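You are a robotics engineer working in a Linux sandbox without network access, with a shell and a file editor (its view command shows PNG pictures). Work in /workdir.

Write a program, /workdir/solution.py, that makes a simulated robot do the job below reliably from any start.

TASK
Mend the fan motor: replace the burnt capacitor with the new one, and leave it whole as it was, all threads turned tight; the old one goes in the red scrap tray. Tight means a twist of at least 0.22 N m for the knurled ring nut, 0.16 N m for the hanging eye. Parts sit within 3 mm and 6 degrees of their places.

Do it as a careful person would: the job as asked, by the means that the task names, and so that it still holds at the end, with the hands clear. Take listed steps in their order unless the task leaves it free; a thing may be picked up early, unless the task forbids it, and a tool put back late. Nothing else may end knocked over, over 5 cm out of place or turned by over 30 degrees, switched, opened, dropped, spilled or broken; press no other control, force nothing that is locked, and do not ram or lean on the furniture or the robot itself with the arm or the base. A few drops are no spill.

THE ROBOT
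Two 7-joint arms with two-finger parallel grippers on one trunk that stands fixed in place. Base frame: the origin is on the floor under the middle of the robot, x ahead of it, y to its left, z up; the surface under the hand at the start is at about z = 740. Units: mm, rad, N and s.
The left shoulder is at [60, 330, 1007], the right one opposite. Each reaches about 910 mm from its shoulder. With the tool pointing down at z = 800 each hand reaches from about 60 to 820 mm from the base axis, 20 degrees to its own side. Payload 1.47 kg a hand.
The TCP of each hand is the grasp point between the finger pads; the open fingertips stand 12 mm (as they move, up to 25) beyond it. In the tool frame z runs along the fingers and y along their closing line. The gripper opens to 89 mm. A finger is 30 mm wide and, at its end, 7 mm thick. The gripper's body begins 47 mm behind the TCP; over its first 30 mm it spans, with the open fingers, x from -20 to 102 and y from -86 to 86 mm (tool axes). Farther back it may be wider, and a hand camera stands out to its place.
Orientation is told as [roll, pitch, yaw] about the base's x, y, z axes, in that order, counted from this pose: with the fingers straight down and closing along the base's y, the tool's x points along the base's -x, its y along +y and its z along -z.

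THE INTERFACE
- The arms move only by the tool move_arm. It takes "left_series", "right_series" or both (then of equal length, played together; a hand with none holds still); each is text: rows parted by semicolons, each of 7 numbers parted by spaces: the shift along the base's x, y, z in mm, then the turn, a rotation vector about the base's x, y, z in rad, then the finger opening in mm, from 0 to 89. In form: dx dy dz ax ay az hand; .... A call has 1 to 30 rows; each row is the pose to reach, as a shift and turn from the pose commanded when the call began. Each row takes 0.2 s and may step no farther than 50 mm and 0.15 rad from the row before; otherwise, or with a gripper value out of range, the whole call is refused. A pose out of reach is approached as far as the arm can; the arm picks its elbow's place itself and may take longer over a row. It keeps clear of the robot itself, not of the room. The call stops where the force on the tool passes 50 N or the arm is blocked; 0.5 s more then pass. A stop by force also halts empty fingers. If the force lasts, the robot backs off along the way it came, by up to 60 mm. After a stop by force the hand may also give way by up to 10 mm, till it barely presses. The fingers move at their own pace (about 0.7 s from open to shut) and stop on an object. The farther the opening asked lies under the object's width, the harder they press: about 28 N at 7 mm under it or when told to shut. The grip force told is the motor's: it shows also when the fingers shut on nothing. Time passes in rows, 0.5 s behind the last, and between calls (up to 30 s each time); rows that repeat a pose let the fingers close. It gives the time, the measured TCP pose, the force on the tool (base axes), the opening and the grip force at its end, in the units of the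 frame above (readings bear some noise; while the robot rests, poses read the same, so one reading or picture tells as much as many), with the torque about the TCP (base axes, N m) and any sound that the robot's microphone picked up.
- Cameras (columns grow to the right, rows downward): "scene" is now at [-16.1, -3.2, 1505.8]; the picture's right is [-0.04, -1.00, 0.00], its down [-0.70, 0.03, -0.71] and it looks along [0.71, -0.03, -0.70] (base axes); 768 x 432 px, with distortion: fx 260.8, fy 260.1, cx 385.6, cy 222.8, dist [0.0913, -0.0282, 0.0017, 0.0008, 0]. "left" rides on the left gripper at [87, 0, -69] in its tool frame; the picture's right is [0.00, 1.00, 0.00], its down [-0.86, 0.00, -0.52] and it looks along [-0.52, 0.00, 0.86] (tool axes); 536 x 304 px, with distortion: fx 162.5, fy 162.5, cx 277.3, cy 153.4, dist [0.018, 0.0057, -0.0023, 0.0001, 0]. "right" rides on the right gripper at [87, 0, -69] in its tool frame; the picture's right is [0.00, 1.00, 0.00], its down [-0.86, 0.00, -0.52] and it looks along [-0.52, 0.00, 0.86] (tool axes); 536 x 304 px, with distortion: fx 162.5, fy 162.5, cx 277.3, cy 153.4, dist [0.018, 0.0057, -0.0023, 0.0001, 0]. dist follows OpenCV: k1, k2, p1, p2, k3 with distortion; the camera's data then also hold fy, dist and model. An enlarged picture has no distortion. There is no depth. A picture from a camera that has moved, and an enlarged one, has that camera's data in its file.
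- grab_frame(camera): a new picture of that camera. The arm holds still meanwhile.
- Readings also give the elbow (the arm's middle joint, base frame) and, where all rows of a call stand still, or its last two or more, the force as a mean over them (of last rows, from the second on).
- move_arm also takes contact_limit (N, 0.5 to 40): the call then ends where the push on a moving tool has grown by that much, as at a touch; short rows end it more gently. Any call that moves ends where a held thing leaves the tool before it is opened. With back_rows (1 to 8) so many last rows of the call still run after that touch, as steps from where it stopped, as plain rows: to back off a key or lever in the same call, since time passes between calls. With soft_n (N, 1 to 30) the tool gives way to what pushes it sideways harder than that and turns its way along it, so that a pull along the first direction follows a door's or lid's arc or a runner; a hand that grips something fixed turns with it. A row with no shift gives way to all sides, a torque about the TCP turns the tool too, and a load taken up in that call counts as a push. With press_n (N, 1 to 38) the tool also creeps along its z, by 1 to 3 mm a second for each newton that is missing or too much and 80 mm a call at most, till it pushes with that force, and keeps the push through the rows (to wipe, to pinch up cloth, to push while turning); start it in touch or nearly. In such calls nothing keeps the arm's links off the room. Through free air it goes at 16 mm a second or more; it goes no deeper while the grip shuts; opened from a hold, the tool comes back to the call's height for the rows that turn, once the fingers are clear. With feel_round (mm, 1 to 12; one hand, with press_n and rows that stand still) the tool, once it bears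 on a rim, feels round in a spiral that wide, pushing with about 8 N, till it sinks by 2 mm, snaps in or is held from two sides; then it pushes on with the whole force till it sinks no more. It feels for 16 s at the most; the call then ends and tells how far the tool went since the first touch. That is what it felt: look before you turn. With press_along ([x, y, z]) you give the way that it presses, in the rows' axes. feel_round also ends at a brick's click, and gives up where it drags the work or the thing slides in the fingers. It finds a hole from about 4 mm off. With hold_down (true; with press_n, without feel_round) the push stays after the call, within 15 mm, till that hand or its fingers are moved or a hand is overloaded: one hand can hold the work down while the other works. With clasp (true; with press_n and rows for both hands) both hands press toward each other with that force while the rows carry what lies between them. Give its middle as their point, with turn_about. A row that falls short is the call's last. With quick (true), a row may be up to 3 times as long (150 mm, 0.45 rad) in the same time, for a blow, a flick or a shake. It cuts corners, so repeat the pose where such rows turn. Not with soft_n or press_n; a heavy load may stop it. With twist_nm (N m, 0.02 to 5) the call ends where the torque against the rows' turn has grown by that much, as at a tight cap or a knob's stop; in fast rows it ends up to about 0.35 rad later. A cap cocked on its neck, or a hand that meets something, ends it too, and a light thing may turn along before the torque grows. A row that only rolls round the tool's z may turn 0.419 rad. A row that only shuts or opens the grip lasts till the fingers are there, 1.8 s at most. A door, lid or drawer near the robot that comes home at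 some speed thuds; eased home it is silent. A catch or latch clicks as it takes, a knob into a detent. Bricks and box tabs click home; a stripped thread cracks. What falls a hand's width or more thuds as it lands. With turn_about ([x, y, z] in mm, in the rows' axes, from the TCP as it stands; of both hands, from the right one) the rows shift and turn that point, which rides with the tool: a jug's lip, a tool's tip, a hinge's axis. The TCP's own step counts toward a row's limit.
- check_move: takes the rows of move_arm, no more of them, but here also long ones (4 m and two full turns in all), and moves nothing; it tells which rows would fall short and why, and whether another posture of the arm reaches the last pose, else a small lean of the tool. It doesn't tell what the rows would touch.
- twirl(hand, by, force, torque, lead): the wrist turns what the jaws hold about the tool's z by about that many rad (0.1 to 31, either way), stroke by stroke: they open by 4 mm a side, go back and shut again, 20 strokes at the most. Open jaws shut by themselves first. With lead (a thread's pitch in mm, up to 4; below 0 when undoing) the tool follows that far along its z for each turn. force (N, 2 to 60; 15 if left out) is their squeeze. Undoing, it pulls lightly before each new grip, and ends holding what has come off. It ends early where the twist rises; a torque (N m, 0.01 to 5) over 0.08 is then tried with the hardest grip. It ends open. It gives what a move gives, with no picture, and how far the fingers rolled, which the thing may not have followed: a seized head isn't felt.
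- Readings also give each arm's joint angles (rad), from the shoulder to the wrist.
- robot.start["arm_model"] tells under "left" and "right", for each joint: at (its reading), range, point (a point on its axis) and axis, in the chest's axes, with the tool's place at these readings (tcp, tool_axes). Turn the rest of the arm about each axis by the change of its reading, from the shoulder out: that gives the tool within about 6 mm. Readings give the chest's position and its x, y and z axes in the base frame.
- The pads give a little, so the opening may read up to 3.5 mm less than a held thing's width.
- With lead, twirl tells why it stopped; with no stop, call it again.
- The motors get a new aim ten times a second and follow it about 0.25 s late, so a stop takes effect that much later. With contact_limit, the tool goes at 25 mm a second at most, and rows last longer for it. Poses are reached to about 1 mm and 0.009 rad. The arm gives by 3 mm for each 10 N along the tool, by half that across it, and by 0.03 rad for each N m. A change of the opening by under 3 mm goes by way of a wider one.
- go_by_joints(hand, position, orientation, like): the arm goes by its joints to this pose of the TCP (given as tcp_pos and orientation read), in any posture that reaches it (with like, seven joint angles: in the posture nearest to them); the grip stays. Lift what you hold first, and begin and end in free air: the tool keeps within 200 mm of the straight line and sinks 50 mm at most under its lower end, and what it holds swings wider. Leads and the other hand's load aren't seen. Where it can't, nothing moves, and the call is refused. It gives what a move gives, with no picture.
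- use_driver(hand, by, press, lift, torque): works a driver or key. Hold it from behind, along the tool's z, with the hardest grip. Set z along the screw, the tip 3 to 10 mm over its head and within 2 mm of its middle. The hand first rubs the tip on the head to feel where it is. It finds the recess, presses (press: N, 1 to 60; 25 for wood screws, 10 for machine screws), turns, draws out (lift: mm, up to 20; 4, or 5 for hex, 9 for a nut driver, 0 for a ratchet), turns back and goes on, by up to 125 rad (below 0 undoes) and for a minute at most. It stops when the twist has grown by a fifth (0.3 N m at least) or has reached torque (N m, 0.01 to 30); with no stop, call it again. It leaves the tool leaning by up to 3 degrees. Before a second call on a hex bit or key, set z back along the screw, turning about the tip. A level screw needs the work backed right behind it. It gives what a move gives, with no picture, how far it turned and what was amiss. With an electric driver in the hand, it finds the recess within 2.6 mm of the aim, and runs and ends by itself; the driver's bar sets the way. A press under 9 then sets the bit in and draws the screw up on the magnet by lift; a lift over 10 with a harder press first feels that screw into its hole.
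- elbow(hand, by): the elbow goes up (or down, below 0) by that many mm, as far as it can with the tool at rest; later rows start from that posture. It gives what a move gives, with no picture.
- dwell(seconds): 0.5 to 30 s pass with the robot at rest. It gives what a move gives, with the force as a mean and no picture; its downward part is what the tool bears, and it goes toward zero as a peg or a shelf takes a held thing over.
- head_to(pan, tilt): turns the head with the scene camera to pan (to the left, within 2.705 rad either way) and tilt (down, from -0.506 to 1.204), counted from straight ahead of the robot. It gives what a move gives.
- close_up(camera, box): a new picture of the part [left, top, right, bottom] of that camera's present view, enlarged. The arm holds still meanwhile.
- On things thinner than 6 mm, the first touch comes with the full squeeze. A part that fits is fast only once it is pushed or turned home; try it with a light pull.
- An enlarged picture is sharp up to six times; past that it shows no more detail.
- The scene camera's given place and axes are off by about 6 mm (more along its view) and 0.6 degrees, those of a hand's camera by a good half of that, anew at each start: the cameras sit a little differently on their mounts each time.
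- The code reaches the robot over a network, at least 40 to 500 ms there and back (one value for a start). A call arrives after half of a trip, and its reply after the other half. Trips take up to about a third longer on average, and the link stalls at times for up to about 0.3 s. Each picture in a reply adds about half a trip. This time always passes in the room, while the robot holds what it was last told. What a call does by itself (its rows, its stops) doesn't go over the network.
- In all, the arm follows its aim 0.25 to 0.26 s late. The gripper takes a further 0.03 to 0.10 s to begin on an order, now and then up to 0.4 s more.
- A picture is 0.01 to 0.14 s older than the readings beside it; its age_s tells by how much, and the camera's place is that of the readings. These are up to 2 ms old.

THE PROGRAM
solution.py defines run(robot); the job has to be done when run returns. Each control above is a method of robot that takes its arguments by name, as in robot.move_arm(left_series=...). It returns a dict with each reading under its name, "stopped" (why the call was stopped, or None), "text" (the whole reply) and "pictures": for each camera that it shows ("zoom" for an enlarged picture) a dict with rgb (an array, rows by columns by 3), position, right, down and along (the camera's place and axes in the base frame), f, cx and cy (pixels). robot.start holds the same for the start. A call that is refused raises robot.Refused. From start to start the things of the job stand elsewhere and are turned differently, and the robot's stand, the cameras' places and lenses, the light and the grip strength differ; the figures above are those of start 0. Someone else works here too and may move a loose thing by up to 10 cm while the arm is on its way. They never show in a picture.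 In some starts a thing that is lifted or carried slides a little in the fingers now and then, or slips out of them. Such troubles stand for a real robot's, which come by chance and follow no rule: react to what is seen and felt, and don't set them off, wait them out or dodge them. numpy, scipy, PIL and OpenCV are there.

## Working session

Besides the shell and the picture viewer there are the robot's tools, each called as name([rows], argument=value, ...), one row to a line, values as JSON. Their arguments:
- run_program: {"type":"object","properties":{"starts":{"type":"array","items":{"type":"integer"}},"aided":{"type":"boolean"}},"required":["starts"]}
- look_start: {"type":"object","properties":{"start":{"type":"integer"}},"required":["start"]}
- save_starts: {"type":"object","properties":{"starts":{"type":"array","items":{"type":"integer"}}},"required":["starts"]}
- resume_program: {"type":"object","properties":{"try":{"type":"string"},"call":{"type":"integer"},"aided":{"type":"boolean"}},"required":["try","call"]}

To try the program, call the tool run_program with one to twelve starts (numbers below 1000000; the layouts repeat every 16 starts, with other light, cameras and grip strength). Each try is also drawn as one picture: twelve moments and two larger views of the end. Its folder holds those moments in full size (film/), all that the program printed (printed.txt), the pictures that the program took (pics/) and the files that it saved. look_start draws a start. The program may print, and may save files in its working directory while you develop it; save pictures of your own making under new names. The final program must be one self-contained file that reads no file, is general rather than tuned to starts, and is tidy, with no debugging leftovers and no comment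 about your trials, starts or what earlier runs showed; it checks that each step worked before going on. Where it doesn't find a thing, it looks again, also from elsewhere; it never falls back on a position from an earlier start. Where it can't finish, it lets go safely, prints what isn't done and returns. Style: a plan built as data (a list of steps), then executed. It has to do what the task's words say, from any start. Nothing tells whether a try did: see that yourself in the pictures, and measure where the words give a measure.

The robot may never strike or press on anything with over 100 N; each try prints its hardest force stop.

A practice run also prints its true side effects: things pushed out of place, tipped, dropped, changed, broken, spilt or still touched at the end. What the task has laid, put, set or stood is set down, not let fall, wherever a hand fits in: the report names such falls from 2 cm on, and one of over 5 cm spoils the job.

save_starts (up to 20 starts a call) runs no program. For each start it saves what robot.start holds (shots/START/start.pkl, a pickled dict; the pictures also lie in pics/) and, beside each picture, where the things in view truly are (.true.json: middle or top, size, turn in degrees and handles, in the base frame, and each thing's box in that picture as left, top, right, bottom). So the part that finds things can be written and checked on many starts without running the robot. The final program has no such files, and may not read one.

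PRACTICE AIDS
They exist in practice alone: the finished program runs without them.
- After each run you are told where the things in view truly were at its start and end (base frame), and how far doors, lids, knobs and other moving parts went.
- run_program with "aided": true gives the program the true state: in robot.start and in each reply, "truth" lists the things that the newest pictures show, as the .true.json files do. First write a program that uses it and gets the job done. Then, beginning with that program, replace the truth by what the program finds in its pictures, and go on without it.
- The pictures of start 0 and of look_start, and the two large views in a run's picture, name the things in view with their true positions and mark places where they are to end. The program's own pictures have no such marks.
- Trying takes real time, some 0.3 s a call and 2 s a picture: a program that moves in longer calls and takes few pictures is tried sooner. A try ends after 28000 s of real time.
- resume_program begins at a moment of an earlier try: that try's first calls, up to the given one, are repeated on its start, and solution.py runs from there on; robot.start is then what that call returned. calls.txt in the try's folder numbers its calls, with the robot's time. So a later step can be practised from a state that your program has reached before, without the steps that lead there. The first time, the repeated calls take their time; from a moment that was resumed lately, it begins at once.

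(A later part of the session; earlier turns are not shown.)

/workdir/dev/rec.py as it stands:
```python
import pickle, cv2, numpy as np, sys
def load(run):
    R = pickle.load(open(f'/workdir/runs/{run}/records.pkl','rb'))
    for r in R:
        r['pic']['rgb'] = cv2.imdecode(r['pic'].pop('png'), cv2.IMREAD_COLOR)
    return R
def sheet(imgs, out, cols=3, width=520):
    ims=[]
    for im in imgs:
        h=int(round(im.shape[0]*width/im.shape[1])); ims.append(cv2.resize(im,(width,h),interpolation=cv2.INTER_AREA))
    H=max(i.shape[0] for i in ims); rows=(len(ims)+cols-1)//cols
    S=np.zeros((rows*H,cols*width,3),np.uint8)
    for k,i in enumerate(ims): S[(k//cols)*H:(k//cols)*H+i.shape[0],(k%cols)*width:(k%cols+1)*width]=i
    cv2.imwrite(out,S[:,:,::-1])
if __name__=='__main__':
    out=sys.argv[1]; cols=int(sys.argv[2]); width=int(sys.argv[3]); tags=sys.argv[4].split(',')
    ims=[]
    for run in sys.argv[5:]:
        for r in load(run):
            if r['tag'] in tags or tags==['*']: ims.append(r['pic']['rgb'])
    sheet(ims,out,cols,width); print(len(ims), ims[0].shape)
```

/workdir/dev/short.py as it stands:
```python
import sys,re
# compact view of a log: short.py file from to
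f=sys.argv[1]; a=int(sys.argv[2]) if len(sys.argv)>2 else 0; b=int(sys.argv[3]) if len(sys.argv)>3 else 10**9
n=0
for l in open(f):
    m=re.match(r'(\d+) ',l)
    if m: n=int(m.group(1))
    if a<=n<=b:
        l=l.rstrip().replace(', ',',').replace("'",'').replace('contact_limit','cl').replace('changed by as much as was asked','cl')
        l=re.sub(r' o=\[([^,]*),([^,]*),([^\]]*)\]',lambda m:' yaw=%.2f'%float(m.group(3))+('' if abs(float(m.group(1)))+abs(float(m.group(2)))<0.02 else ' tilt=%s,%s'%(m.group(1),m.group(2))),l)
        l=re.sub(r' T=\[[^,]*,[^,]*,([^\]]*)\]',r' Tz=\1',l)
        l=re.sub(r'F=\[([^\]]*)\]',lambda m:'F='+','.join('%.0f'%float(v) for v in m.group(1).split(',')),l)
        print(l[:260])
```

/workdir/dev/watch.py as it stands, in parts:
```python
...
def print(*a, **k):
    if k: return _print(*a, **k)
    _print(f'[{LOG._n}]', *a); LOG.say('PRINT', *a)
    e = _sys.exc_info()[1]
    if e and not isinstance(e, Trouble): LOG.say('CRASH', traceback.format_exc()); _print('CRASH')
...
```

```bash
cd /workdir && python3 dev/short.py runs/034_start12/log.txt 664 730 | cut -c1-230 | grep -v "^[0-9]* close_up" | head -90; python3 dev/short.py runs/034_start15/log.txt 380 397 | cut -c1-230 | grep -v "^[0-9]* close_up"
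```

```text
664 t=1505.0 l [1: -2.57 4 -9.4 -0.0063 0.0032 0.0121 55] p=[516.8,151.4,834.0] yaw=1.89 F=1,0,-1 Tz=0.0 op=55.0 j=[0.23,0.25,0.14,2.14,-0.05,0.75,-0.84] j7=-0.84
665 t=1507.9 l [10: 0.831 0.299 -47.9 0.0051 0.0038 0.0001 55]{cl: 8} p=[518.9,152.4,785.5] yaw=1.89 F=0,0,0 Tz=0.0 op=55.0 j=[0.23,0.36,0.14,2.15,-0.07,0.64,-0.83] j7=-0.83
666 t=1509.1 l [1: -1.02 -0.56 0.476 0.0018 -0.0053 0.0001 55] p=[517.5,151.5,786.3] yaw=1.89 F=0,-0,-0 Tz=0.02 op=55.0 j=[0.24,0.36,0.13,2.16,-0.09,0.63,-0.81] j7=-0.81
667 t=1511.1 l [1: 0 0 0 0 0 0 0] p=[517.6,151.3,786.4] yaw=1.89 F=0,-0,1 Tz=-0.03 op=8.5 j=[0.24,0.36,0.13,2.16,-0.09,0.63,-0.81] j7=-0.81
668 t=1512.6 l [3: 0 0 22 0 0 0 0] p=[516.9,152.8,808.3] yaw=1.89 F=0,0,-1 Tz=-0.01 op=8.5 j=[0.24,0.3,0.14,2.15,-0.08,0.69,-0.82] j7=-0.82
   # INJECT hanging eye at [564. 152. 824.]
669 t=1515.0 l [7: 54.8 -0.902 72.8 -0.0035 -0.0023 0.845 32] p=[572.6,150.8,881.7] yaw=2.74 F=0,-0,0 Tz=0.01 op=31.7 j=[0.32,0.33,0.02,1.87,-0.01,0.94,-0.05] j7=-0.05
   # PRINT Trouble: the hanging eye slipped out of the fingers.
670 t=1518.4 l [12: 11.9 32.1 14.6 -0.0031 -0.0013 1.6 89] p=[583.4,183.4,895.6] yaw=-1.94 F=-0,-1,0 Tz=0.02 op=88.4 j=[0.45,0.32,-0.2,1.85,0.08,0.98,1.42] j7=1.42
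672 t=1522.9 l [14: -23 -27.1 -24.2 0.131 -0.312 -1.59 89] p=[560.2,156.1,871.2] yaw=2.74 tilt=0.0,0.302 F=0,-0,1 Tz=0.01 op=88.4 j=[0.3,0.16,0.03,2.25,0.04,0.43,-0.11] j7=-0.11
   # FIT hanging eye 2 views [555.3,138.1,754.2] tilt 102 levels [740.0] score 1.00 o 0.69 f 0.77 GOOD ERR [0.1,0.4,-0.1] yaw 1 true tilt 102 at [559.0,113.0,749.0] cpu 3.9
674 t=1531.5 l [14: -8.7 -59.7 -17.4 0.314 0.12 -1.59 89] p=[551.4,95.4,854.4] yaw=1.14 F=-0,0,1 Tz=0.04 op=88.4 j=[0.25,0.38,0.21,1.88,-0.1,0.89,-1.49] j7=-1.49
676 t=1535.2 l [10: 20.6 9.02 20.6 0.004 -0.004 1.32 89] p=[572.0,104.8,875.6] yaw=2.45 F=0,-0,1 Tz=0.0 op=88.4 j=[0.4,0.39,0.02,1.8,-0.01,0.96,-0.27] j7=-0.27
677 t=1536.9 l [3: 4.41 1.53 -21.8 -0.0026 -0.0043 0.285 89] p=[577.3,106.8,852.0] yaw=2.74 F=0,-0,-0 Tz=0.01 op=88.4 j=[0.44,0.44,-0.03,1.8,0.01,0.9,0.0] j7=0.00
   # FIT hanging eye 2 views [555.4,138.7,754.2] tilt 102 levels [740.0] score 1.60 o 0.81 f 0.77 GOOD ERR [-0.2,0.9,-0.1] yaw -0 true tilt 102 at [559.0,113.0,749.0] cpu 4.5
679 t=1544.1 l [4: -5.64 -11.9 22.9 -0.0021 0.0014 -0.451 89] p=[571.8,93.9,875.3] yaw=2.29 F=-1,0,-0 Tz=0.01 op=88.4 j=[0.38,0.4,0.06,1.79,-0.02,0.95,-0.41] j7=-0.41
680 t=1545.9 l [4: -7.03 -13.6 4.25 0.0046 0.0022 -0.548 89] p=[564.1,81.2,879.9] yaw=1.74 F=-0,-1,1 Tz=-0.01 op=88.4 j=[0.33,0.4,0.15,1.78,-0.07,0.98,-0.9] j7=-0.90
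682 t=1550.0 l [12: -8.4 32 -51.7 -0.0065 0.0006 -1.6 89] p=[555.4,113.5,828.1] yaw=0.14 F=-0,0,-1 Tz=0.0 op=88.4 j=[0.08,0.43,0.36,1.92,-0.2,0.82,-2.46] j7=-2.46
   # FIT hanging eye 2 views [555.3,139.6,754.2] tilt 102 levels [740.0] score 1.32 o 0.71 f 0.76 GOOD ERR [-1.0,1.8,-0.1] yaw -2 true tilt 102 at [559.0,113.0,749.0] cpu 4.6
   # PICK hanging eye left tool [0.0,16.3,22.0] lean 0.00 width 51 tipping 0.00
684 t=1556.9 l [1: 2.65 1.28 -25.3 0.0026 -0.0047 -0.0291 73] p=[558.6,115.2,803.6] yaw=0.11 F=0,0,-1 Tz=-0.03 op=72.6 j=[0.09,0.48,0.35,1.93,-0.22,0.77,-2.48] j7=-2.48
685 t=1559.5 l [8: -0.554 -0.417 -38.1 0.0023 -0.0028 0.0019 73]{cl: 8} p=[558.0,114.3,764.6] yaw=0.11 F=0,0,-1 Tz=0.01 op=72.6 j=[0.1,0.56,0.32,1.94,-0.27,0.68,-2.44] j7=-2.44
686 t=1560.7 l [1: 0.0372 0.386 0.752 0.0012 0.0042 0.0023 73] p=[558.2,114.2,765.1] yaw=0.12 F=1,0,-0 Tz=0.0 op=72.6 j=[0.11,0.56,0.32,1.93,-0.27,0.69,-2.43] j7=-2.43
687 t=1561.9 l [1: -0.123 0.466 0.352 -0.0033 0.0004 -0.0033 73] p=[558.2,114.4,766.5] yaw=0.12 F=0,-0,-1 Tz=-0.05 op=72.6 j=[0.11,0.56,0.32,1.94,-0.27,0.69,-2.43] j7=-2.43
688 t=1563.1 l [1: -0.123 0.306 -0.768 -0.0033 0.0004 -0.0033 73] p=[557.1,115.7,764.9] yaw=0.11 F=1,0,-0 Tz=0.01 op=72.6 j=[0.1,0.55,0.33,1.95,-0.26,0.68,-2.45] j7=-2.45
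689 t=1565.1 l [1: 0 0 0 0 0 0 0] p=[557.3,115.5,765.2] yaw=0.11 F=0,-0,0 Tz=0.0 op=51.9 j=[0.1,0.55,0.33,1.95,-0.26,0.68,-2.45] j7=-2.45
690 t=1566.7 l [3: 0 0 22 0 0 0 0] p=[557.0,114.9,787.7] yaw=0.11 F=-0,1,-0 Tz=0.0 op=51.9 j=[0.08,0.51,0.35,1.94,-0.24,0.72,-2.46] j7=-2.46
   # SET hanging eye [518.8,111.2,754.2] yaw 0.11
691 t=1569.3 l [8: -14.1 7.36 45.3 0.0034 0.0081 1.1 0] p=[543.0,122.2,832.8] yaw=1.21 F=0,-1,0 Tz=0.0 op=51.9 j=[0.22,0.36,0.19,1.99,-0.09,0.8,-1.47] j7=-1.47
692 t=1573.1 l [13: -23.3 12.1 0.506 0.0123 -0.0061 1.8 0] p=[519.6,134.8,831.9] yaw=3.01 F=0,0,-1 Tz=-0.01 op=51.9 j=[0.45,0.28,-0.05,2.1,0.01,0.77,0.26] j7=0.26
693 t=1574.5 l [2: -2.92 1.12 -41.7 0.002 -0.003 0.241 0] p=[518.2,136.9,791.8] yaw=-3.04 F=0,-0,-1 Tz=0.01 op=51.9 j=[0.48,0.36,-0.08,2.13,0.03,0.65,0.48] j7=0.48
694 t=1578.1 l [16: -0 -0 -38.6 0 0 0 0]{cl: 4.0} p=[517.7,136.3,765.5] yaw=-3.04 F=-1,1,0 Tz=0.0 op=51.9 j=[0.52,0.42,-0.12,2.13,0.07,0.6,0.46] j7=0.46 STOP row 13 cl; the
695 t=1579.5 l [1: 0 0 0 0 0 0 63] p=[517.7,136.3,765.5] yaw=-3.04 F=1,1,-0 Tz=-0.02 op=63.1 j=[0.52,0.42,-0.12,2.13,0.07,0.6,0.46] j7=0.46
696 t=1581.1 l [3: 0 0 45 0 0 0 63] p=[517.8,136.5,810.9] yaw=-3.04 F=0,0,0 Tz=-0.02 op=63.1 j=[0.52,0.32,-0.13,2.12,0.05,0.7,0.48] j7=0.48
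697 t=1582.8 l [1: 2.41 0.403 17.3 -0.0091 0.0011 -0.0249 89] p=[519.6,137.2,827.2] yaw=-3.06 F=-0,0,0 Tz=-0.02 op=88.9 j=[0.52,0.29,-0.12,2.11,0.05,0.75,0.44] j7=0.44
699 t=1585.2 l [4: -0.959 0.704 5.9 0 0 0.48 89] p=[518.5,137.5,833.2] yaw=-2.58 F=-1,-0,-0 Tz=0.02 op=88.9 j=[0.57,0.28,-0.18,2.11,0.07,0.76,0.91] j7=0.91
700 t=1588.0 l [9: -2.1 2.05 -5.05 0.0009 0.0019 1.12 89] p=[516.9,140.1,828.3] yaw=-1.46 F=-0,-0,-1 Tz=0.05 op=88.9 j=[0.71,0.29,-0.32,2.12,0.14,0.74,1.98] j7=1.98
   # FIT hanging eye 2 views [519.1,112.8,754.2] tilt 102 levels [740.0] score 1.34 o 0.71 f 0.76 GOOD ERR [0.0,-0.5,0.9] yaw -1 true tilt 102 at [516.0,138.0,748.0] cpu 3.7
   # PICK hanging eye left tool [-0.0,22.6,30.5] lean 0.60 width 38 tipping 1.70
702 t=1594.7 l [5: -2.09 6.93 -17.5 -0.594 -0.0681 0.014 60] p=[514.5,146.2,811.6] yaw=-1.44 tilt=-0.002,-0.597 F=0,0,-0 Tz=-0.01 op=59.8 j=[0.33,0.27,-0.11,2.27,1.07,0.68,1.04] j7=1.04
703 t=1597.5 l [9: 0.313 0.826 -41.6 -0.0028 -0.002 -0.0028 60]{cl: 8} p=[515.7,146.1,769.7] yaw=-1.45 tilt=-0.003,-0.597 F=0,-0,-0 Tz=-0.02 op=59.8 j=[0.3,0.38,-0.08,2.24,1.17,0.64,0.92] j7=0.92
704 t=1598.6 l [1: -0.71 0.741 0.214 -0.0021 -0.0023 0.0038 60] p=[514.1,147.2,769.6] yaw=-1.45 tilt=0.003,-0.604 F=0,1,1 Tz=-0.01 op=59.8 j=[0.3,0.38,-0.07,2.25,1.19,0.64,0.9] j7=0.90
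705 t=1599.8 l [1: 0.571 -0.139 0.294 0.0029 0.0024 -0.0005 60] p=[515.2,147.3,769.8] yaw=-1.45 tilt=0.004,-0.604 F=-0,-0,-1 Tz=-0.03 op=59.8 j=[0.3,0.38,-0.08,2.25,1.19,0.64,0.9] j7=0.90
706 t=1601.9 l [1: 0 0 0 0 0 0 0] p=[515.0,147.4,769.8] yaw=-1.45 tilt=0.002,-0.604 F=0,0,-0 Tz=-0.02 op=37.7 j=[0.3,0.38,-0.08,2.25,1.19,0.64,0.9] j7=0.90
707 t=1603.4 l [3: 0 0 22 0 0 0 0] p=[514.4,146.2,791.0] yaw=-1.45 tilt=0.002,-0.602 F=-1,-0,-1 Tz=-0.02 op=37.7 j=[0.31,0.32,-0.09,2.26,1.13,0.66,0.96] j7=0.96
   # SET hanging eye [516.0,152.0,740.1] yaw 2.22
708 t=1608.5 l [20: -14.9 -7.09 4.52 1.52 -0.757 -0.668 0] p=[499.5,139.8,796.6] yaw=-2.24 tilt=0.283,1.033 F=-0,-0,-0 Tz=0.04 op=37.7 j=[0.79,0.85,0.18,2.02,1.6,-1.18,-0.14] j7=-0.14
709 t=1609.8 l [2: -1.46 -1.4 -0.631 0.189 -0.0138 0.0037 0] p=[498.1,138.2,795.4] yaw=-2.48 tilt=0.01,1.182 F=0,0,-0 Tz=-0.01 op=37.7 j=[0.84,0.98,0.15,1.89,1.65,-1.32,-0.28] j7=-0.28
710 t=1613.3 l [15: -0 -0 -36.4 0 0 0 0]{cl: 4.0} p=[498.5,139.2,771.1] yaw=-2.48 tilt=0.014,1.18 F=0,0,1 Tz=0.0 op=37.7 j=[0.84,1.04,0.14,1.86,1.63,-1.31,-0.24] j7=-0.24 STOP row 13 cl; the
711 t=1614.7 l [1: 0 0 0 0 0 0 50] p=[498.5,139.2,771.0] yaw=-2.48 tilt=0.014,1.18 F=0,-0,0 Tz=-0.03 op=49.9 j=[0.84,1.04,0.14,1.86,1.63,-1.31,-0.24] j7=-0.24
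712 t=1617.0 l [3: 0 0 45 0 0 0 50] p=[499.1,139.1,815.9] yaw=-2.48 tilt=0.012,1.18 F=-0,-0,0 Tz=0.02 op=49.9 j=[0.83,0.92,0.15,1.92,1.66,-1.31,-0.31] j7=-0.31
713 t=1618.7 l [1: 0 0 17.9 0 0 0 89] p=[498.4,139.9,834.3] yaw=-2.48 tilt=0.012,1.18 F=1,-0,-0 Tz=0.02 op=88.9 j=[0.82,0.86,0.16,1.95,1.67,-1.32,-0.34] j7=-0.34
714 t=1622.2 l [9: 20.4 15.1 10.6 -0.725 0.931 0.023 89] p=[519.7,154.0,844.2] yaw=-2.46 F=-0,0,-1 Tz=-0.01 op=88.9 j=[-0.04,0.82,0.72,1.4,2.58,-1.13,-1.7] j7=-1.71
716 t=1626.4 l [12: -1.08 -3.6 0.666 -0.0007 -0.0055 -1.6 89] p=[517.1,150.3,844.8] yaw=2.22 F=-0,0,-0 Tz=0.01 op=88.9 j=[-0.22,0.99,1.13,1.46,2.22,-1.27,-3.06] j7=-3.06
   # FIT hanging eye 2 views [516.3,153.2,740.1] tilt 0 levels [740.0] score 0.91 o 0.70 f 0.75 GOOD ERR [-0.7,0.2,-0.4] yaw -0 true tilt 0 at [517.0,153.0,766.0] cpu 4.3
   # PICK hanging eye left tool [0.0,0.0,46.0] lean 0.00 width 8 tipping 0.00
718 t=1634.1 l [16: 0 0 305 0 0 0 55] p=[515.8,150.5,979.4] yaw=2.22 F=-0,0,0 Tz=-0.01 op=54.7 j=[-0.22,1.02,1.46,1.23,2.12,-1.66,-3.07] j7=-3.07
719 t=1635.3 l [9: 1.3 -0.2 171 -0.0016 -0.0012 -0.002 55] p=[515.8,150.4,983.3] yaw=2.23 F=0,-1,1 Tz=0.0 op=54.7 j=[-0.23,1.01,1.47,1.23,2.12,-1.66,-3.06] j7=-3.06
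720 t=1636.5 l [9: 1.3 -0.1 167 -0.0011 0.008 -0.011 55] p=[513.7,150.8,991.3] yaw=2.23 tilt=-0.009,0.019 F=0,1,-0 Tz=0.02 op=54.7 j=[-0.24,1.0,1.48,1.24,2.13,-1.66,-3.05] j7=-3.05
721 t=1637.7 l [8: 3.4 -0.5 159 0.0057 0.0156 -0.0111 55] p=[512.4,151.1,995.4] yaw=2.23 tilt=-0.009,0.019 F=-1,1,0 Tz=0.0 op=54.7 j=[-0.24,0.99,1.48,1.23,2.13,-1.66,-3.06] j7=-3.06
   # PRINT Trouble: the left arm cannot rise.
722 t=1639.3 l [8: 0 0 155 0 0 0 89] p=[511.6,151.2,999.6] yaw=2.23 tilt=-0.014,0.023 F=0,-1,1 Tz=0.01 op=88.7 j=[-0.23,0.96,1.46,1.23,2.16,-1.65,-3.06] j7=-3.06
723 t=1640.5 l [8: 0.8 -0.1 150 0.0001 0.0064 -0.0071 89] p=[510.4,150.1,1003.5] yaw=2.23 tilt=-0.014,0.023 F=-0,-0,0 Tz=-0.01 op=88.7 j=[-0.23,0.96,1.46,1.22,2.17,-1.66,-3.06] j7=-3.06
724 t=1641.7 l [8: 2 1 146 0.0001 0.0064 -0.0071 89] p=[508.1,150.5,1010.8] yaw=2.24 tilt=-0.019,0.028 F=-0,0,0 Tz=0.02 op=88.7 j=[-0.24,0.95,1.47,1.23,2.17,-1.66,-3.05] j7=-3.05
725 t=1642.8 l [7: 4.3 0.6 139 0.0009 0.0134 -0.0162 89] p=[506.5,150.6,1015.6] yaw=2.24 tilt=-0.014,0.035 F=-1,-1,0 Tz=0.0 op=88.7 j=[-0.24,0.94,1.48,1.23,2.18,-1.66,-3.05] j7=-3.05
   # PRINT Trouble: the left arm cannot rise.
726 t=1644.0 l [7: 0 0 134 0 0 0 89] p=[505.3,151.2,1019.3] yaw=2.24 tilt=-0.021,0.04 F=-0,0,-1 Tz=0.0 op=88.7 j=[-0.25,0.93,1.48,1.23,2.18,-1.66,-3.05] j7=-3.05
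727 t=1645.2 l [7: 1.2 -0.6 131 -0.0004 0.0086 -0.0003 89] p=[504.3,150.7,1023.4] yaw=2.24 tilt=-0.021,0.04 F=-0,-1,1 Tz=-0.02 op=88.7 j=[-0.24,0.9,1.45,1.22,2.21,-1.66,-3.06] j7=-3.06
728 t=1646.4 l [7: 2.2 -0.1 127 -0.0004 0.0086 -0.0003 89] p=[503.6,151.2,1027.6] yaw=2.25 tilt=-0.026,0.046 F=-0,1,-0 Tz=0.01 op=88.7 j=[-0.25,0.9,1.45,1.22,2.22,-1.66,-3.06] j7=-3.06
729 t=1647.5 l [7: 2.9 -0.6 122 0.0011 0.0162 -0.0075 89] p=[502.2,150.9,1030.5] yaw=2.25 tilt=-0.026,0.044 F=0,0,1 Tz=0.01 op=88.7 j=[-0.24,0.89,1.46,1.22,2.22,-1.66,-3.06] j7=-3.06
   # PRINT Trouble: the left arm cannot rise.
730 t=1648.7 l [6: 0 0 120 0 0 0 89] p=[501.3,151.1,1034.3] yaw=2.25 tilt=-0.028,0.058 F=-0,1,-0 Tz=0.01 op=88.7 j=[-0.26,0.88,1.47,1.23,2.22,-1.66,-3.05] j7=-3.05
380 t=799.2 l [12: 2.43 -56.1 23.4 -0.0038 -0.0013 1.6 89] p=[609.8,87.2,924.2] yaw=1.73 F=0,0,1 Tz=-0.02 op=89.1 j=[0.82,0.54,-0.53,1.51,0.28,1.17,-1.17] j7=-1.17
382 t=802.9 l [12: -9.7 21.4 -25.3 -0.0027 0.002 -1.6 89] p=[600.3,109.1,898.8] yaw=0.13 F=0,-1,0 Tz=-0.03 op=89.1 j=[0.6,0.45,-0.26,1.65,0.13,1.05,-2.7] j7=-2.70
   # FIT clip 2 views [605.2,109.5,802.0] tilt 0 levels [802.0] score 1.65 o 0.65 f 0.86 GOOD ERR [-0.8,-0.5,-0.0] yaw 1 true tilt 0 at [606.0,110.0,818.0] cpu 3.7
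384 t=811.1 l [14: -330 431 251 -0.0032 -0.0008 1.8 89] p=[270.5,539.1,1148.9] yaw=1.93 F=0,-0,-0 Tz=0.03 op=89.1 j=[0.08,-0.7,-0.51,2.01,-0.32,1.75,-1.6] j7=-1.59
385 t=816.7 r [20: 211 394 -158 0.106 -0.219 2.57 89] p=[481.1,-145.0,993.8] yaw=-2.93 tilt=-0.183,0.007 F=-0,-0,0 Tz=-0.03 op=88.9 j=[1.95,-0.68,-1.33,2.04,-0.53,1.24,0.6] j7=0.60
386 t=820.0 r [12: 128 235 -95.5 0.159 -0.344 1.5 89] p=[609.0,88.3,897.4] yaw=-1.38 tilt=-0.002,0.3 F=-1,-0,1 Tz=0.0 op=88.9 j=[3.06,-1.25,-1.74,1.14,-1.0,1.34,-0.76] j7=-0.76
   # FIT clip 1 views [609.7,114.5,802.0] tilt 0 levels [802.0] score 2.06 o 0.92 f 0.90 GOOD ERR [3.7,4.5,-0.0] yaw 0 true tilt 0 at [606.0,110.0,818.0] cpu 1.6
   # PICK clip right tool [0.0,-13.7,50.0] lean 0.60 width 12 tipping 0.00
388 t=826.0 r [13: -45.5 -34.7 253 0 0 0 48] p=[579.6,62.7,1061.9] yaw=-1.39 tilt=0.0,0.3 F=1,-0,-1 Tz=0.02 op=48.1 j=[3.06,-1.01,-1.63,1.0,-0.85,1.6,-0.75] j7=-0.75
389 t=827.0 r [5: -16.1 -9.1 88.1 -0.0004 0.0019 0.0106 48] p=[578.1,63.0,1065.2] yaw=-1.39 tilt=0.0,0.3 F=0,0,-0 Tz=0.01 op=48.1 j=[3.06,-1.0,-1.63,1.0,-0.84,1.61,-0.75] j7=-0.75
390 t=828.1 r [5: -14.6 -9.4 84.8 -0.0004 0.0019 0.0106 48] p=[578.2,60.0,1073.8] yaw=-1.39 tilt=0.002,0.309 F=0,0,1 Tz=0.02 op=48.1 j=[3.06,-0.97,-1.66,0.99,-0.79,1.6,-0.77] j7=-0.77
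391 t=829.1 r [4: -14.7 -6.4 76.2 -0.0095 0.0021 0.0112 48] p=[578.1,58.9,1078.9] yaw=-1.39 tilt=0.0,0.309 F=0,-0,-1 Tz=0.01 op=48.1 j=[3.07,-0.96,-1.66,0.97,-0.79,1.61,-0.78] j7=-0.78
   # PRINT Trouble: the right arm cannot rise.
392 t=830.8 r [4: -11.8 -8.83 71.1 0 0 0 89] p=[577.1,57.3,1083.4] yaw=-1.40 tilt=0.0,0.309 F=-1,-0,0 Tz=-0.01 op=88.2 j=[3.07,-0.96,-1.66,0.96,-0.79,1.62,-0.77] j7=-0.77
393 t=831.8 r [4: -10.8 -7.23 66.6 -0 0 0.005 89] p=[576.5,55.4,1088.9] yaw=-1.40 tilt=0.002,0.309 F=-0,1,-0 Tz=-0.01 op=88.2 j=[3.07,-0.95,-1.66,0.96,-0.78,1.63,-0.77] j7=-0.77
394 t=832.9 r [4: -10.2 -5.33 61.1 -0.0003 0.0019 0.0076 89] p=[575.0,54.2,1094.2] yaw=-1.40 tilt=0.002,0.309 F=1,-0,0 Tz=0.01 op=88.2 j=[3.07,-0.95,-1.66,0.95,-0.78,1.64,-0.77] j7=-0.77
395 t=833.8 r [3: -8.67 -4.13 55.8 -0.0003 0.0019 0.0056 89] p=[574.5,53.6,1099.2] yaw=-1.40 tilt=0.009,0.314 F=0,1,0 Tz=-0.01 op=88.2 j=[3.06,-0.94,-1.65,0.95,-0.78,1.64,-0.77] j7=-0.77
396 t=839.0 r go_by_joints[1: ]{hand: right,position: [270.0,-540.0,1150.0],orientation: [0.0,0.0,3.1311944901923447],like: [-0.7853981633974483,-0.6,0.0,2.0,0.0,1.7,-0.7749999999999999]} p=[270.2,-540.3,1149.4] yaw=3.13 F=1,0,0 T
397 t=843.8 r [19: 357 620 -259 0.556 -0.347 2 89] p=[624.9,80.3,887.4] yaw=-1.09 tilt=-0.005,0.55 F=-0,0,-0 Tz=-0.01 op=88.0 j=[0.18,1.0,0.58,0.97,0.08,1.24,-1.57] j7=-1.57
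```

```bash
cd /workdir && python3 dev/short.py runs/034_start14/log.txt 212 266 | cut -c1-200 | grep "#"; cat dev/fits.py; cat dev/ds.py | head -50
```

```text
   # SET burnt capacitor [452.0,88.0,740.2] yaw 0.52
   # INJECT burnt capacitor at [591. 183. 892.]
   # PRINT Trouble: the burnt capacitor slipped out of the fingers.
   # FIT burnt capacitor 2 views [540.2,165.9,762.2] tilt 90 levels [740.0,753.0] score 1.65 o 0.40 f 0.96 BAD ERR [1.1,-1.3,2.2] yaw -1 true tilt 93 at [529.0,177.0,760.0] cpu 4.6
   # SIGHT burnt capacitor [[560.0,121.0,776.0],[540.0,190.0,784.0],[558.0,272.0,779.0]] lt 93 at [529.0,177.0,760.0]
   # FIT burnt capacitor 2 views [569.9,100.3,753.2] tilt 0 levels [740.0,753.0,802.0] score 0.99 o 0.47 f 0.78 BAD ERR [40.9,-76.7,7.2] yaw -47 true tilt 93 at [529.0,177.0,760.0] cpu 4.4
   # FIT burnt capacitor 2 views [541.9,167.2,762.2] tilt 90 levels [740.0,753.0,802.0] score 1.45 o 0.35 f 0.94 BAD ERR [2.1,-0.8,2.2] yaw 3 true tilt 93 at [529.0,177.0,760.0] cpu 5.6
   # FIT burnt capacitor 2 views [556.6,289.0,749.2] tilt 90 levels [740.0,753.0,802.0] score 0.90 o 0.44 f 0.77 BAD ERR [41.6,111.9,-10.8] yaw 42 true tilt 93 at [529.0,177.0,760.0] cpu 5.1
   # SIGHT burnt capacitor [[553.0,126.0,776.0],[556.0,289.0,771.0],[536.0,192.0,775.0]] lt 93 at [529.0,177.0,760.0]
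   # FIT burnt capacitor 2 views [569.8,280.2,749.2] tilt 90 levels [740.0,753.0] score 0.92 o 0.43 f 0.75 BAD  cpu 4.3
   # SIGHT burnt capacitor [[565.0,119.0,778.0],[546.0,187.0,794.0],[563.0,268.0,786.0]] lt 93 at [529.0,177.0,760.0]
   # SIGHT burnt capacitor [[530.0,201.0,754.0],[580.0,101.0,779.0],[711.0,99.0,775.0],[641.0,86.0,780.0]] lt 93 at [529.0,177.0,760.0]
   # FIT burnt capacitor 2 views [539.6,167.7,759.6] tilt 88 levels [740.0,753.0] score 2.17 o 0.65 f 0.91 GOOD ERR [0.3,0.3,-0.0] yaw -0 true tilt 93 at [529.0,177.0,760.0] cpu 5.7
   # FIT burnt capacitor 2 views [539.8,166.6,762.2] tilt 90 levels [740.0,753.0] score 1.67 o 0.40 f 0.91 GOOD ERR [0.7,-0.7,2.2] yaw -1 true tilt 93 at [529.0,177.0,760.0] cpu 5.0
   # PRINT Trouble: the fingers cannot get at the burnt capacitor.
   # FIT burnt capacitor 2 views [539.5,166.8,759.3] tilt 87 levels [740.0,753.0] score 2.16 o 0.62 f 0.93 GOOD ERR [0.4,-0.6,-0.1] yaw -1 true tilt 93 at [529.0,177.0,760.0] cpu 5.7
   # PRINT Trouble: the fingers cannot get at the burnt capacitor.
# fits.py out cols filter runs...: overlays of the logged fits
exec(open('/workdir/dev/ds.py').read())
ims=[]
for run in sys.argv[4:]:
    R=load(run)
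    for i,r in enumerate(R):
        e=r.get('extra') or {}
        if 'part' in e and eval(sys.argv[3]):
            part=PARTS[e['part']]
            for q in R[i-e['n']+1:i+1]:
                v=view_of(q); im=overlay(v,part,Pose(*e['pose']))
                t=true_pose(q,part)
                if t and not entry(q,part).get('tilt'): overlay(v,part,t,im,(255,0,255))
                cv2.putText(im,f"{run[4:]} {q['n']} {q['camera']}",(5,20),0,0.6,(255,255,0),2); ims.append(im)
sheet(ims,sys.argv[1],int(sys.argv[2]),480); print(len(ims))
import sys,json,glob,time; sys.path.insert(0,'/workdir/dev')
from rec import *
import pickle
for f in sorted(glob.glob('/workdir/src/*.py')):
    if not (globals().get('PARTIAL') and f>'/workdir/src/4'): exec(open(f).read())
PARTS={p.name:p for p in (EYE,NUT,CANOPY,CLIP,OLD,NEW,TRAY)}
PARTS['knurled ring nut']=NUT
TRUE = {EYE: 'hanging eye', NUT: 'knurled ring nut', CANOPY: 'canopy', CLIP: 'retaining clip', OLD: 'burnt capacitor', NEW: 'new capacitor', TRAY: 'fan scrap tray'}
class FakeRobot:
    def __init__(s,k): s.start=pickle.load(open(f'/workdir/shots/{k%16}/start.pkl','rb'))
OFF=np.array([[0,-0.8555,-0.5178],[1,0,0],[0,-0.5178,0.8555]]).T@[86.6,0,-69.3]
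def start_of(run):
    return int(run.split('start')[1])
def mount_off(run,side):
    import os
    j=json.load(open(f'/workdir/runs/{run}/pics/000_{side}.json')); return j
def axes_of(p): return pose_of(p).axes
def view_of(r,grey=None):
    p=r['pic']; a=axes_of(p)
    if r['camera']=='scene': return View(p,pose_of(p),grey)
    if 'view' in (r.get('extra') or {}): return View(p,Pose(*r['extra']['view']),r['extra']['grey'])
    e=r['extra']['error']; tcp=np.array(r['state'][r['camera']+'_tcp_pos'])
    return View(p,Pose(tcp+a@(r['extra'].get('off',OFF)+e[:3]),a@turn(e[3:])),grey)
def tool_of(r):
    s=r['state']; c=r['camera']; return Pose(np.array(s[c+'_tcp_pos']),Rotation.from_euler('xyz',s[c+'_orientation']).as_matrix()@TOOL_DOWN)
def entry(r,part):
    for t in r['truth'] or []:
        if t['name']==TRUE[part]: return t
def true_pose(r,part):
    t=entry(r,part)
    if t is None: return None
    pos = np.array(t['top']) - [0, 0, 4] if part is TRAY else np.array([*t['centre'][:2], t['foot_top_z'][0]])
    return upright(pos, math.radians(t['yaw'] + (180 if part is EYE else 90)))
def overlay(v,part,pose,im=None,col=(0,255,0)):
    im=np.uint8(v.rgb).copy() if im is None else im
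    m=np.zeros(im.shape[:2],np.uint8)
    for piece in part.pieces: cv2.fillConvexPoly(m,cv2.convexHull(np.int32(np.round(v.project(pose.carry(piece))*16))),255,cv2.LINE_8,4)
    cs,_=cv2.findContours(m,cv2.RETR_LIST,cv2.CHAIN_APPROX_NONE); cv2.drawContours(im,cs,-1,col,1); return im
```

```bash
cd /workdir && OMP_NUM_THREADS=1 python3 dev/fits.py /tmp/a.png 3 "part is OLD and 218<r['n']<262" 034_start14
```

```text
Traceback (most recent call last):
  File "/workdir/dev/fits.py", line 8, in <module>
    if 'part' in e and eval(sys.argv[3]):
                       ~~~~^^^^^^^^^^^^^
  File "<string>", line 1, in <module>
NameError: name 'part' is not defined. Did you mean: 'Part'?
```

```bash
cd /workdir && OMP_NUM_THREADS=1 python3 dev/fits.py /tmp/a.png 3 "'burnt' in e['part'] and r['n'] in (220,231,254,255,256,257,258,259,260,264,265)" 034_start14
```

```text
10
```

View /tmp/a.png

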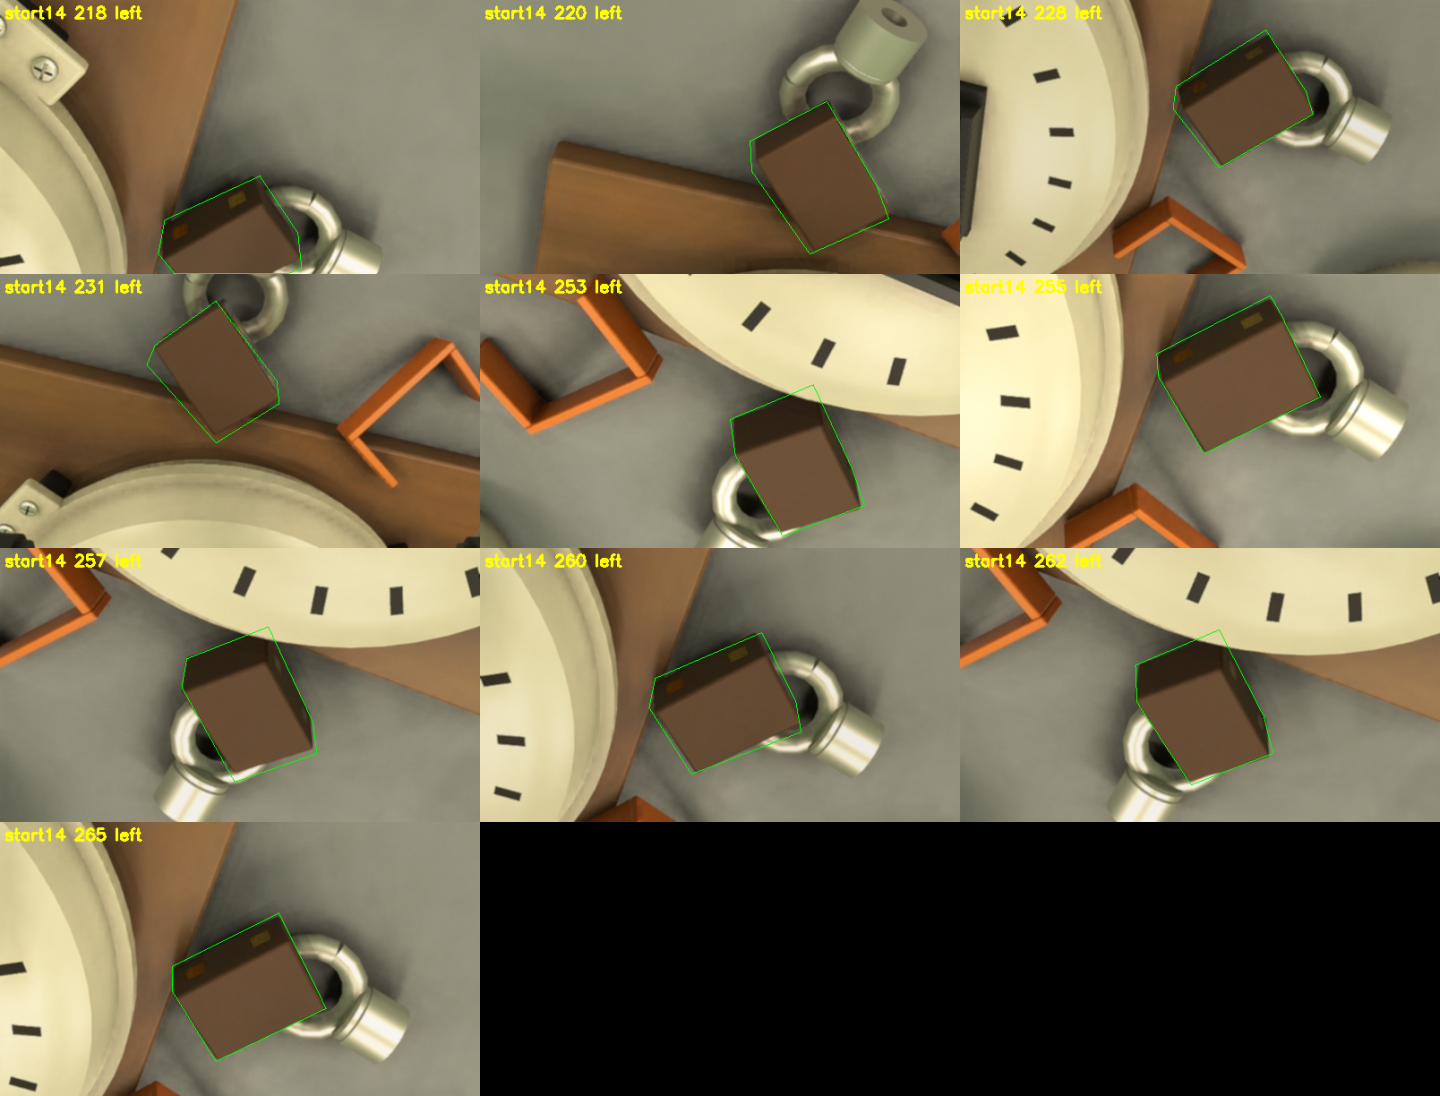

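```bash
cd /workdir && ls -lt dev | head -30; grep -l "resume\|pickle.load" dev/*.py; python3 - <<'E'
import pickle
s=pickle.load(open('/workdir/shots/0/start.pkl','rb'))
for j in s['arm_model']['left']['joints'] if 'joints' in s['arm_model']['left'] else s['arm_model']['left']: print(j)
E
```

```text
total 3696
-rw-r--r-- 1 agent agent    1047 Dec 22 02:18 cmp.py
-rw-r--r-- 1 agent agent    1408 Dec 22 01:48 inject_canopy.py
-rw-r--r-- 1 agent agent     935 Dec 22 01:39 t_aslant.py
-rw-r--r-- 1 agent agent     433 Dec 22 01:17 joints.py
-rw-r--r-- 1 agent agent    2887 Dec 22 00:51 log.py
-rw-r--r-- 1 agent agent     176 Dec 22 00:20 ed.py
-rw-r--r-- 1 agent agent    1293 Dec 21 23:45 digest.py
-rw-r--r-- 1 agent agent     643 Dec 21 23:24 flip.py
-rw-r--r-- 1 agent agent    1117 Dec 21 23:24 refit.py
-rw-r--r-- 1 agent agent    3508 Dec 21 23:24 watch.py
-rw-r--r-- 1 agent agent    2101 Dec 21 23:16 t_mc.py
-rw-r--r-- 1 agent agent    1802 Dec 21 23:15 t_halo.py
drwxr-xr-x 2 agent agent    4096 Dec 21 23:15 src_v2
-rw-r--r-- 1 agent agent     851 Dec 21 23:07 t_spot.py
-rw-r--r-- 1 agent agent    1499 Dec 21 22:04 inject.py
-rw-r--r-- 1 agent agent    1342 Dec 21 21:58 negs.py
-rw-r--r-- 1 agent agent     694 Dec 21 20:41 fits.py
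-rw-r--r-- 1 agent agent    1965 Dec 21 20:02 t_plan.py
-rw-r--r-- 1 agent agent    2154 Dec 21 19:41 ds.py
-rw-r--r-- 1 agent agent    1616 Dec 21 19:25 t_held.py
-rw-r--r-- 1 agent agent    2092 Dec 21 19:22 t_fit.py
drwxr-xr-x 2 agent agent    4096 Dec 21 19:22 src_v1
-rw-r--r-- 1 agent agent    2407 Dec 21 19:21 t_col2.py
-rw-r--r-- 1 agent agent    1311 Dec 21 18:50 t_shape.py
-rw-r--r-- 1 agent agent     808 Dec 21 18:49 t_eye.py
-rw-r--r-- 1 agent agent    3131 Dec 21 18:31 aided.py
-rw-r--r-- 1 agent agent    1002 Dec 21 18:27 t_chart.py
-rw-r--r-- 1 agent agent    1357 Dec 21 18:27 t_col.py
-rw-r--r-- 1 agent agent    4846 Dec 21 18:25 motion_old.py
dev/ds.py
dev/rec.py
dev/t_chart.py
dev/t_col.py
at
range
point
axis
slides
tcp
tool_axes
```

```bash
cd /workdir && python3 - <<'E'
import pickle
s=pickle.load(open('/workdir/shots/0/start.pkl','rb'))
print(s['arm_model']['left']['range'], s['arm_model']['right']['range'])
E
cat dev/rec.py; grep -h "MOTOR\|SOCKET" runs/034_start5/log.txt runs/034_start14/log.txt runs/034_start12/log.txt; head -12 runs/034_start5/log.txt | cut -c1-260; cat dev/joints.py
```

```text
[[-3.05433, 3.05433], [-2.02458, 2.05949], [-3.05433, 3.05433], [-0.05236, 3.15905], [-3.05433, 3.05433], [-1.65806, 3.10669], [-3.05433, 3.05433]] [[-3.05433, 3.05433], [-2.02458, 2.05949], [-3.05433, 3.05433], [-0.05236, 3.15905], [-3.05433, 3.05433], [-1.65806, 3.10669], [-3.05433, 3.05433]]
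import pickle, cv2, numpy as np, sys
def load(run):
    R = pickle.load(open(f'/workdir/runs/{run}/records.pkl','rb'))
    for r in R:
        r['pic']['rgb'] = cv2.imdecode(r['pic'].pop('png'), cv2.IMREAD_COLOR)
    return R
def sheet(imgs, out, cols=3, width=520):
    ims=[]
    for im in imgs:
        h=int(round(im.shape[0]*width/im.shape[1])); ims.append(cv2.resize(im,(width,h),interpolation=cv2.INTER_AREA))
    H=max(i.shape[0] for i in ims); rows=(len(ims)+cols-1)//cols
    S=np.zeros((rows*H,cols*width,3),np.uint8)
    for k,i in enumerate(ims): S[(k//cols)*H:(k//cols)*H+i.shape[0],(k%cols)*width:(k%cols+1)*width]=i
    cv2.imwrite(out,S[:,:,::-1])
if __name__=='__main__':
    out=sys.argv[1]; cols=int(sys.argv[2]); width=int(sys.argv[3]); tags=sys.argv[4].split(',')
    ims=[]
    for run in sys.argv[5:]:
        for r in load(run):
            if r['tag'] in tags or tags==['*']: ims.append(r['pic']['rgb'])
    sheet(ims,out,cols,width); print(len(ims), ims[0].shape)
   # MOTOR [599.95, 199.9, 740.31] -0.002 ERR [-0.0, -0.1, 0.3] yaw -0 true tilt 0 at [600.0, 200.0, 840.0]
   # SOCKET ERR [-0.0, -0.0, 0.3] yaw -0 true tilt 0 at [569.0, 200.0, 822.0]
   # MOTOR [649.92, 199.85, 740.19] -0.008 ERR [-0.1, -0.2, 0.2] yaw -0 true tilt 0 at [650.0, 200.0, 840.0]
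   # SOCKET ERR [-0.1, 0.1, 0.2] yaw -0 true tilt 0 at [619.0, 200.0, 822.0]
   # MOTOR [699.65, 149.42, 740.1] 0.001 ERR [-0.3, -0.6, 0.1] yaw 0 true tilt 0 at [700.0, 150.0, 840.0]
   # SOCKET ERR [-0.3, -0.6, 0.1] yaw 0 true tilt 0 at [669.0, 150.0, 822.0]
   # ===== survey
1 t=3.4 l [14: -150 226 10 0 0 1.93 89] p=[269.4, 540.5, 1149.0] o=[0.002, 0.003, 1.929] F=[0.3, 0.1, 0.3] T=[0.0, 0.02, -0.01] op=89.1 j=[0.53, -0.91, -0.66, 1.98, -0.53, 1.91, -1.32] j7=-1.32  
2 t=6.8 r [14: -48.2 -503 -8.9 -0 -0 -1.93 89] p=[270.1, -540.7, 1148.9] o=[-0.002, 0.007, -1.929] F=[0.1, 0.1, -0.1] T=[-0.01, 0.02, 0.0] op=88.6 j=[0.05, -0.69, -0.5, 2.01, -0.3, 1.75, -1.62] j7=-1.62  
3 t=7.9 l head_to[1: ]{'pan': 0.0, 'tilt': 0.8} p=[269.5, 540.5, 1149.1] o=[0.0, 0.003, 1.927] F=[-0.2, -0.5, -0.5] T=[0.02, 0.01, 0.01] op=89.1 j=[0.53, -0.91, -0.66, 1.98, -0.53, 1.91, -1.32] j7=-1.32  
4 close_up  {'camera': 'scene', 'box': [0, 0, 768, 432]} 
5 close_up  {'camera': 'scene', 'box': [141, 140, 575, 385]} 
   # SIGHT new capacitor [[484.0, 46.0, 754.0]] tilt 0 at [480.0, 43.0, 754.0]
   # SIGHT scrap tray [[638.0, -160.0, 755.0]]  [-630.0, 160.0, -740.0] yaw 0
   # ===== measure_motor
6 t=15.0 l [20: 236 -261 -135 0.0022 0.0055 2.71 89] p=[505.7, 277.7, 1014.6] o=[-0.003, 0.0, -1.646] F=[-0.2, 0.3, 0.5] T=[0.03, -0.02, 0.0] op=89.1 j=[0.2, -0.09, -0.08, 2.01, -0.01, 1.23, 1.62] j7=1.62  
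7 t=16.6 l [5: 58.4 -63.6 -34.6 0.0008 -0.003 0.678 89] p=[564.1, 215.2, 981.3] o=[0.005, 0.0, -0.967] F=[0.2, -0.2, -0.4] T=[0.0, 0.02, 0.01] op=89.1 j=[0.25, 0.14, -0.02, 1.82, 0.0, 1.17, 2.4] j7=2.40  
8 close_up  {'camera': 'left', 'box': [166, 47, 425, 194]} 
import re,sys,numpy as np
for run in sys.argv[1:]:
    J={'l':[],'r':[]}
    for l in open(run+'/log.txt'):
        m=re.match(r'(\d+) t=\S+ (\w) .* j=\[([^\]]*)\]',l)
        if m: J[m.group(2)].append([int(m.group(1))]+[float(v) for v in m.group(3).split(',')])
    for s in J:
        a=np.array(J[s])
        if len(a)>3: print(run[5:],s,'min',a[:,1:].min(0),'max',a[:,1:].max(0),'worst j3 at',int(a[np.abs(a[:,3]).argmax(),0]))
```

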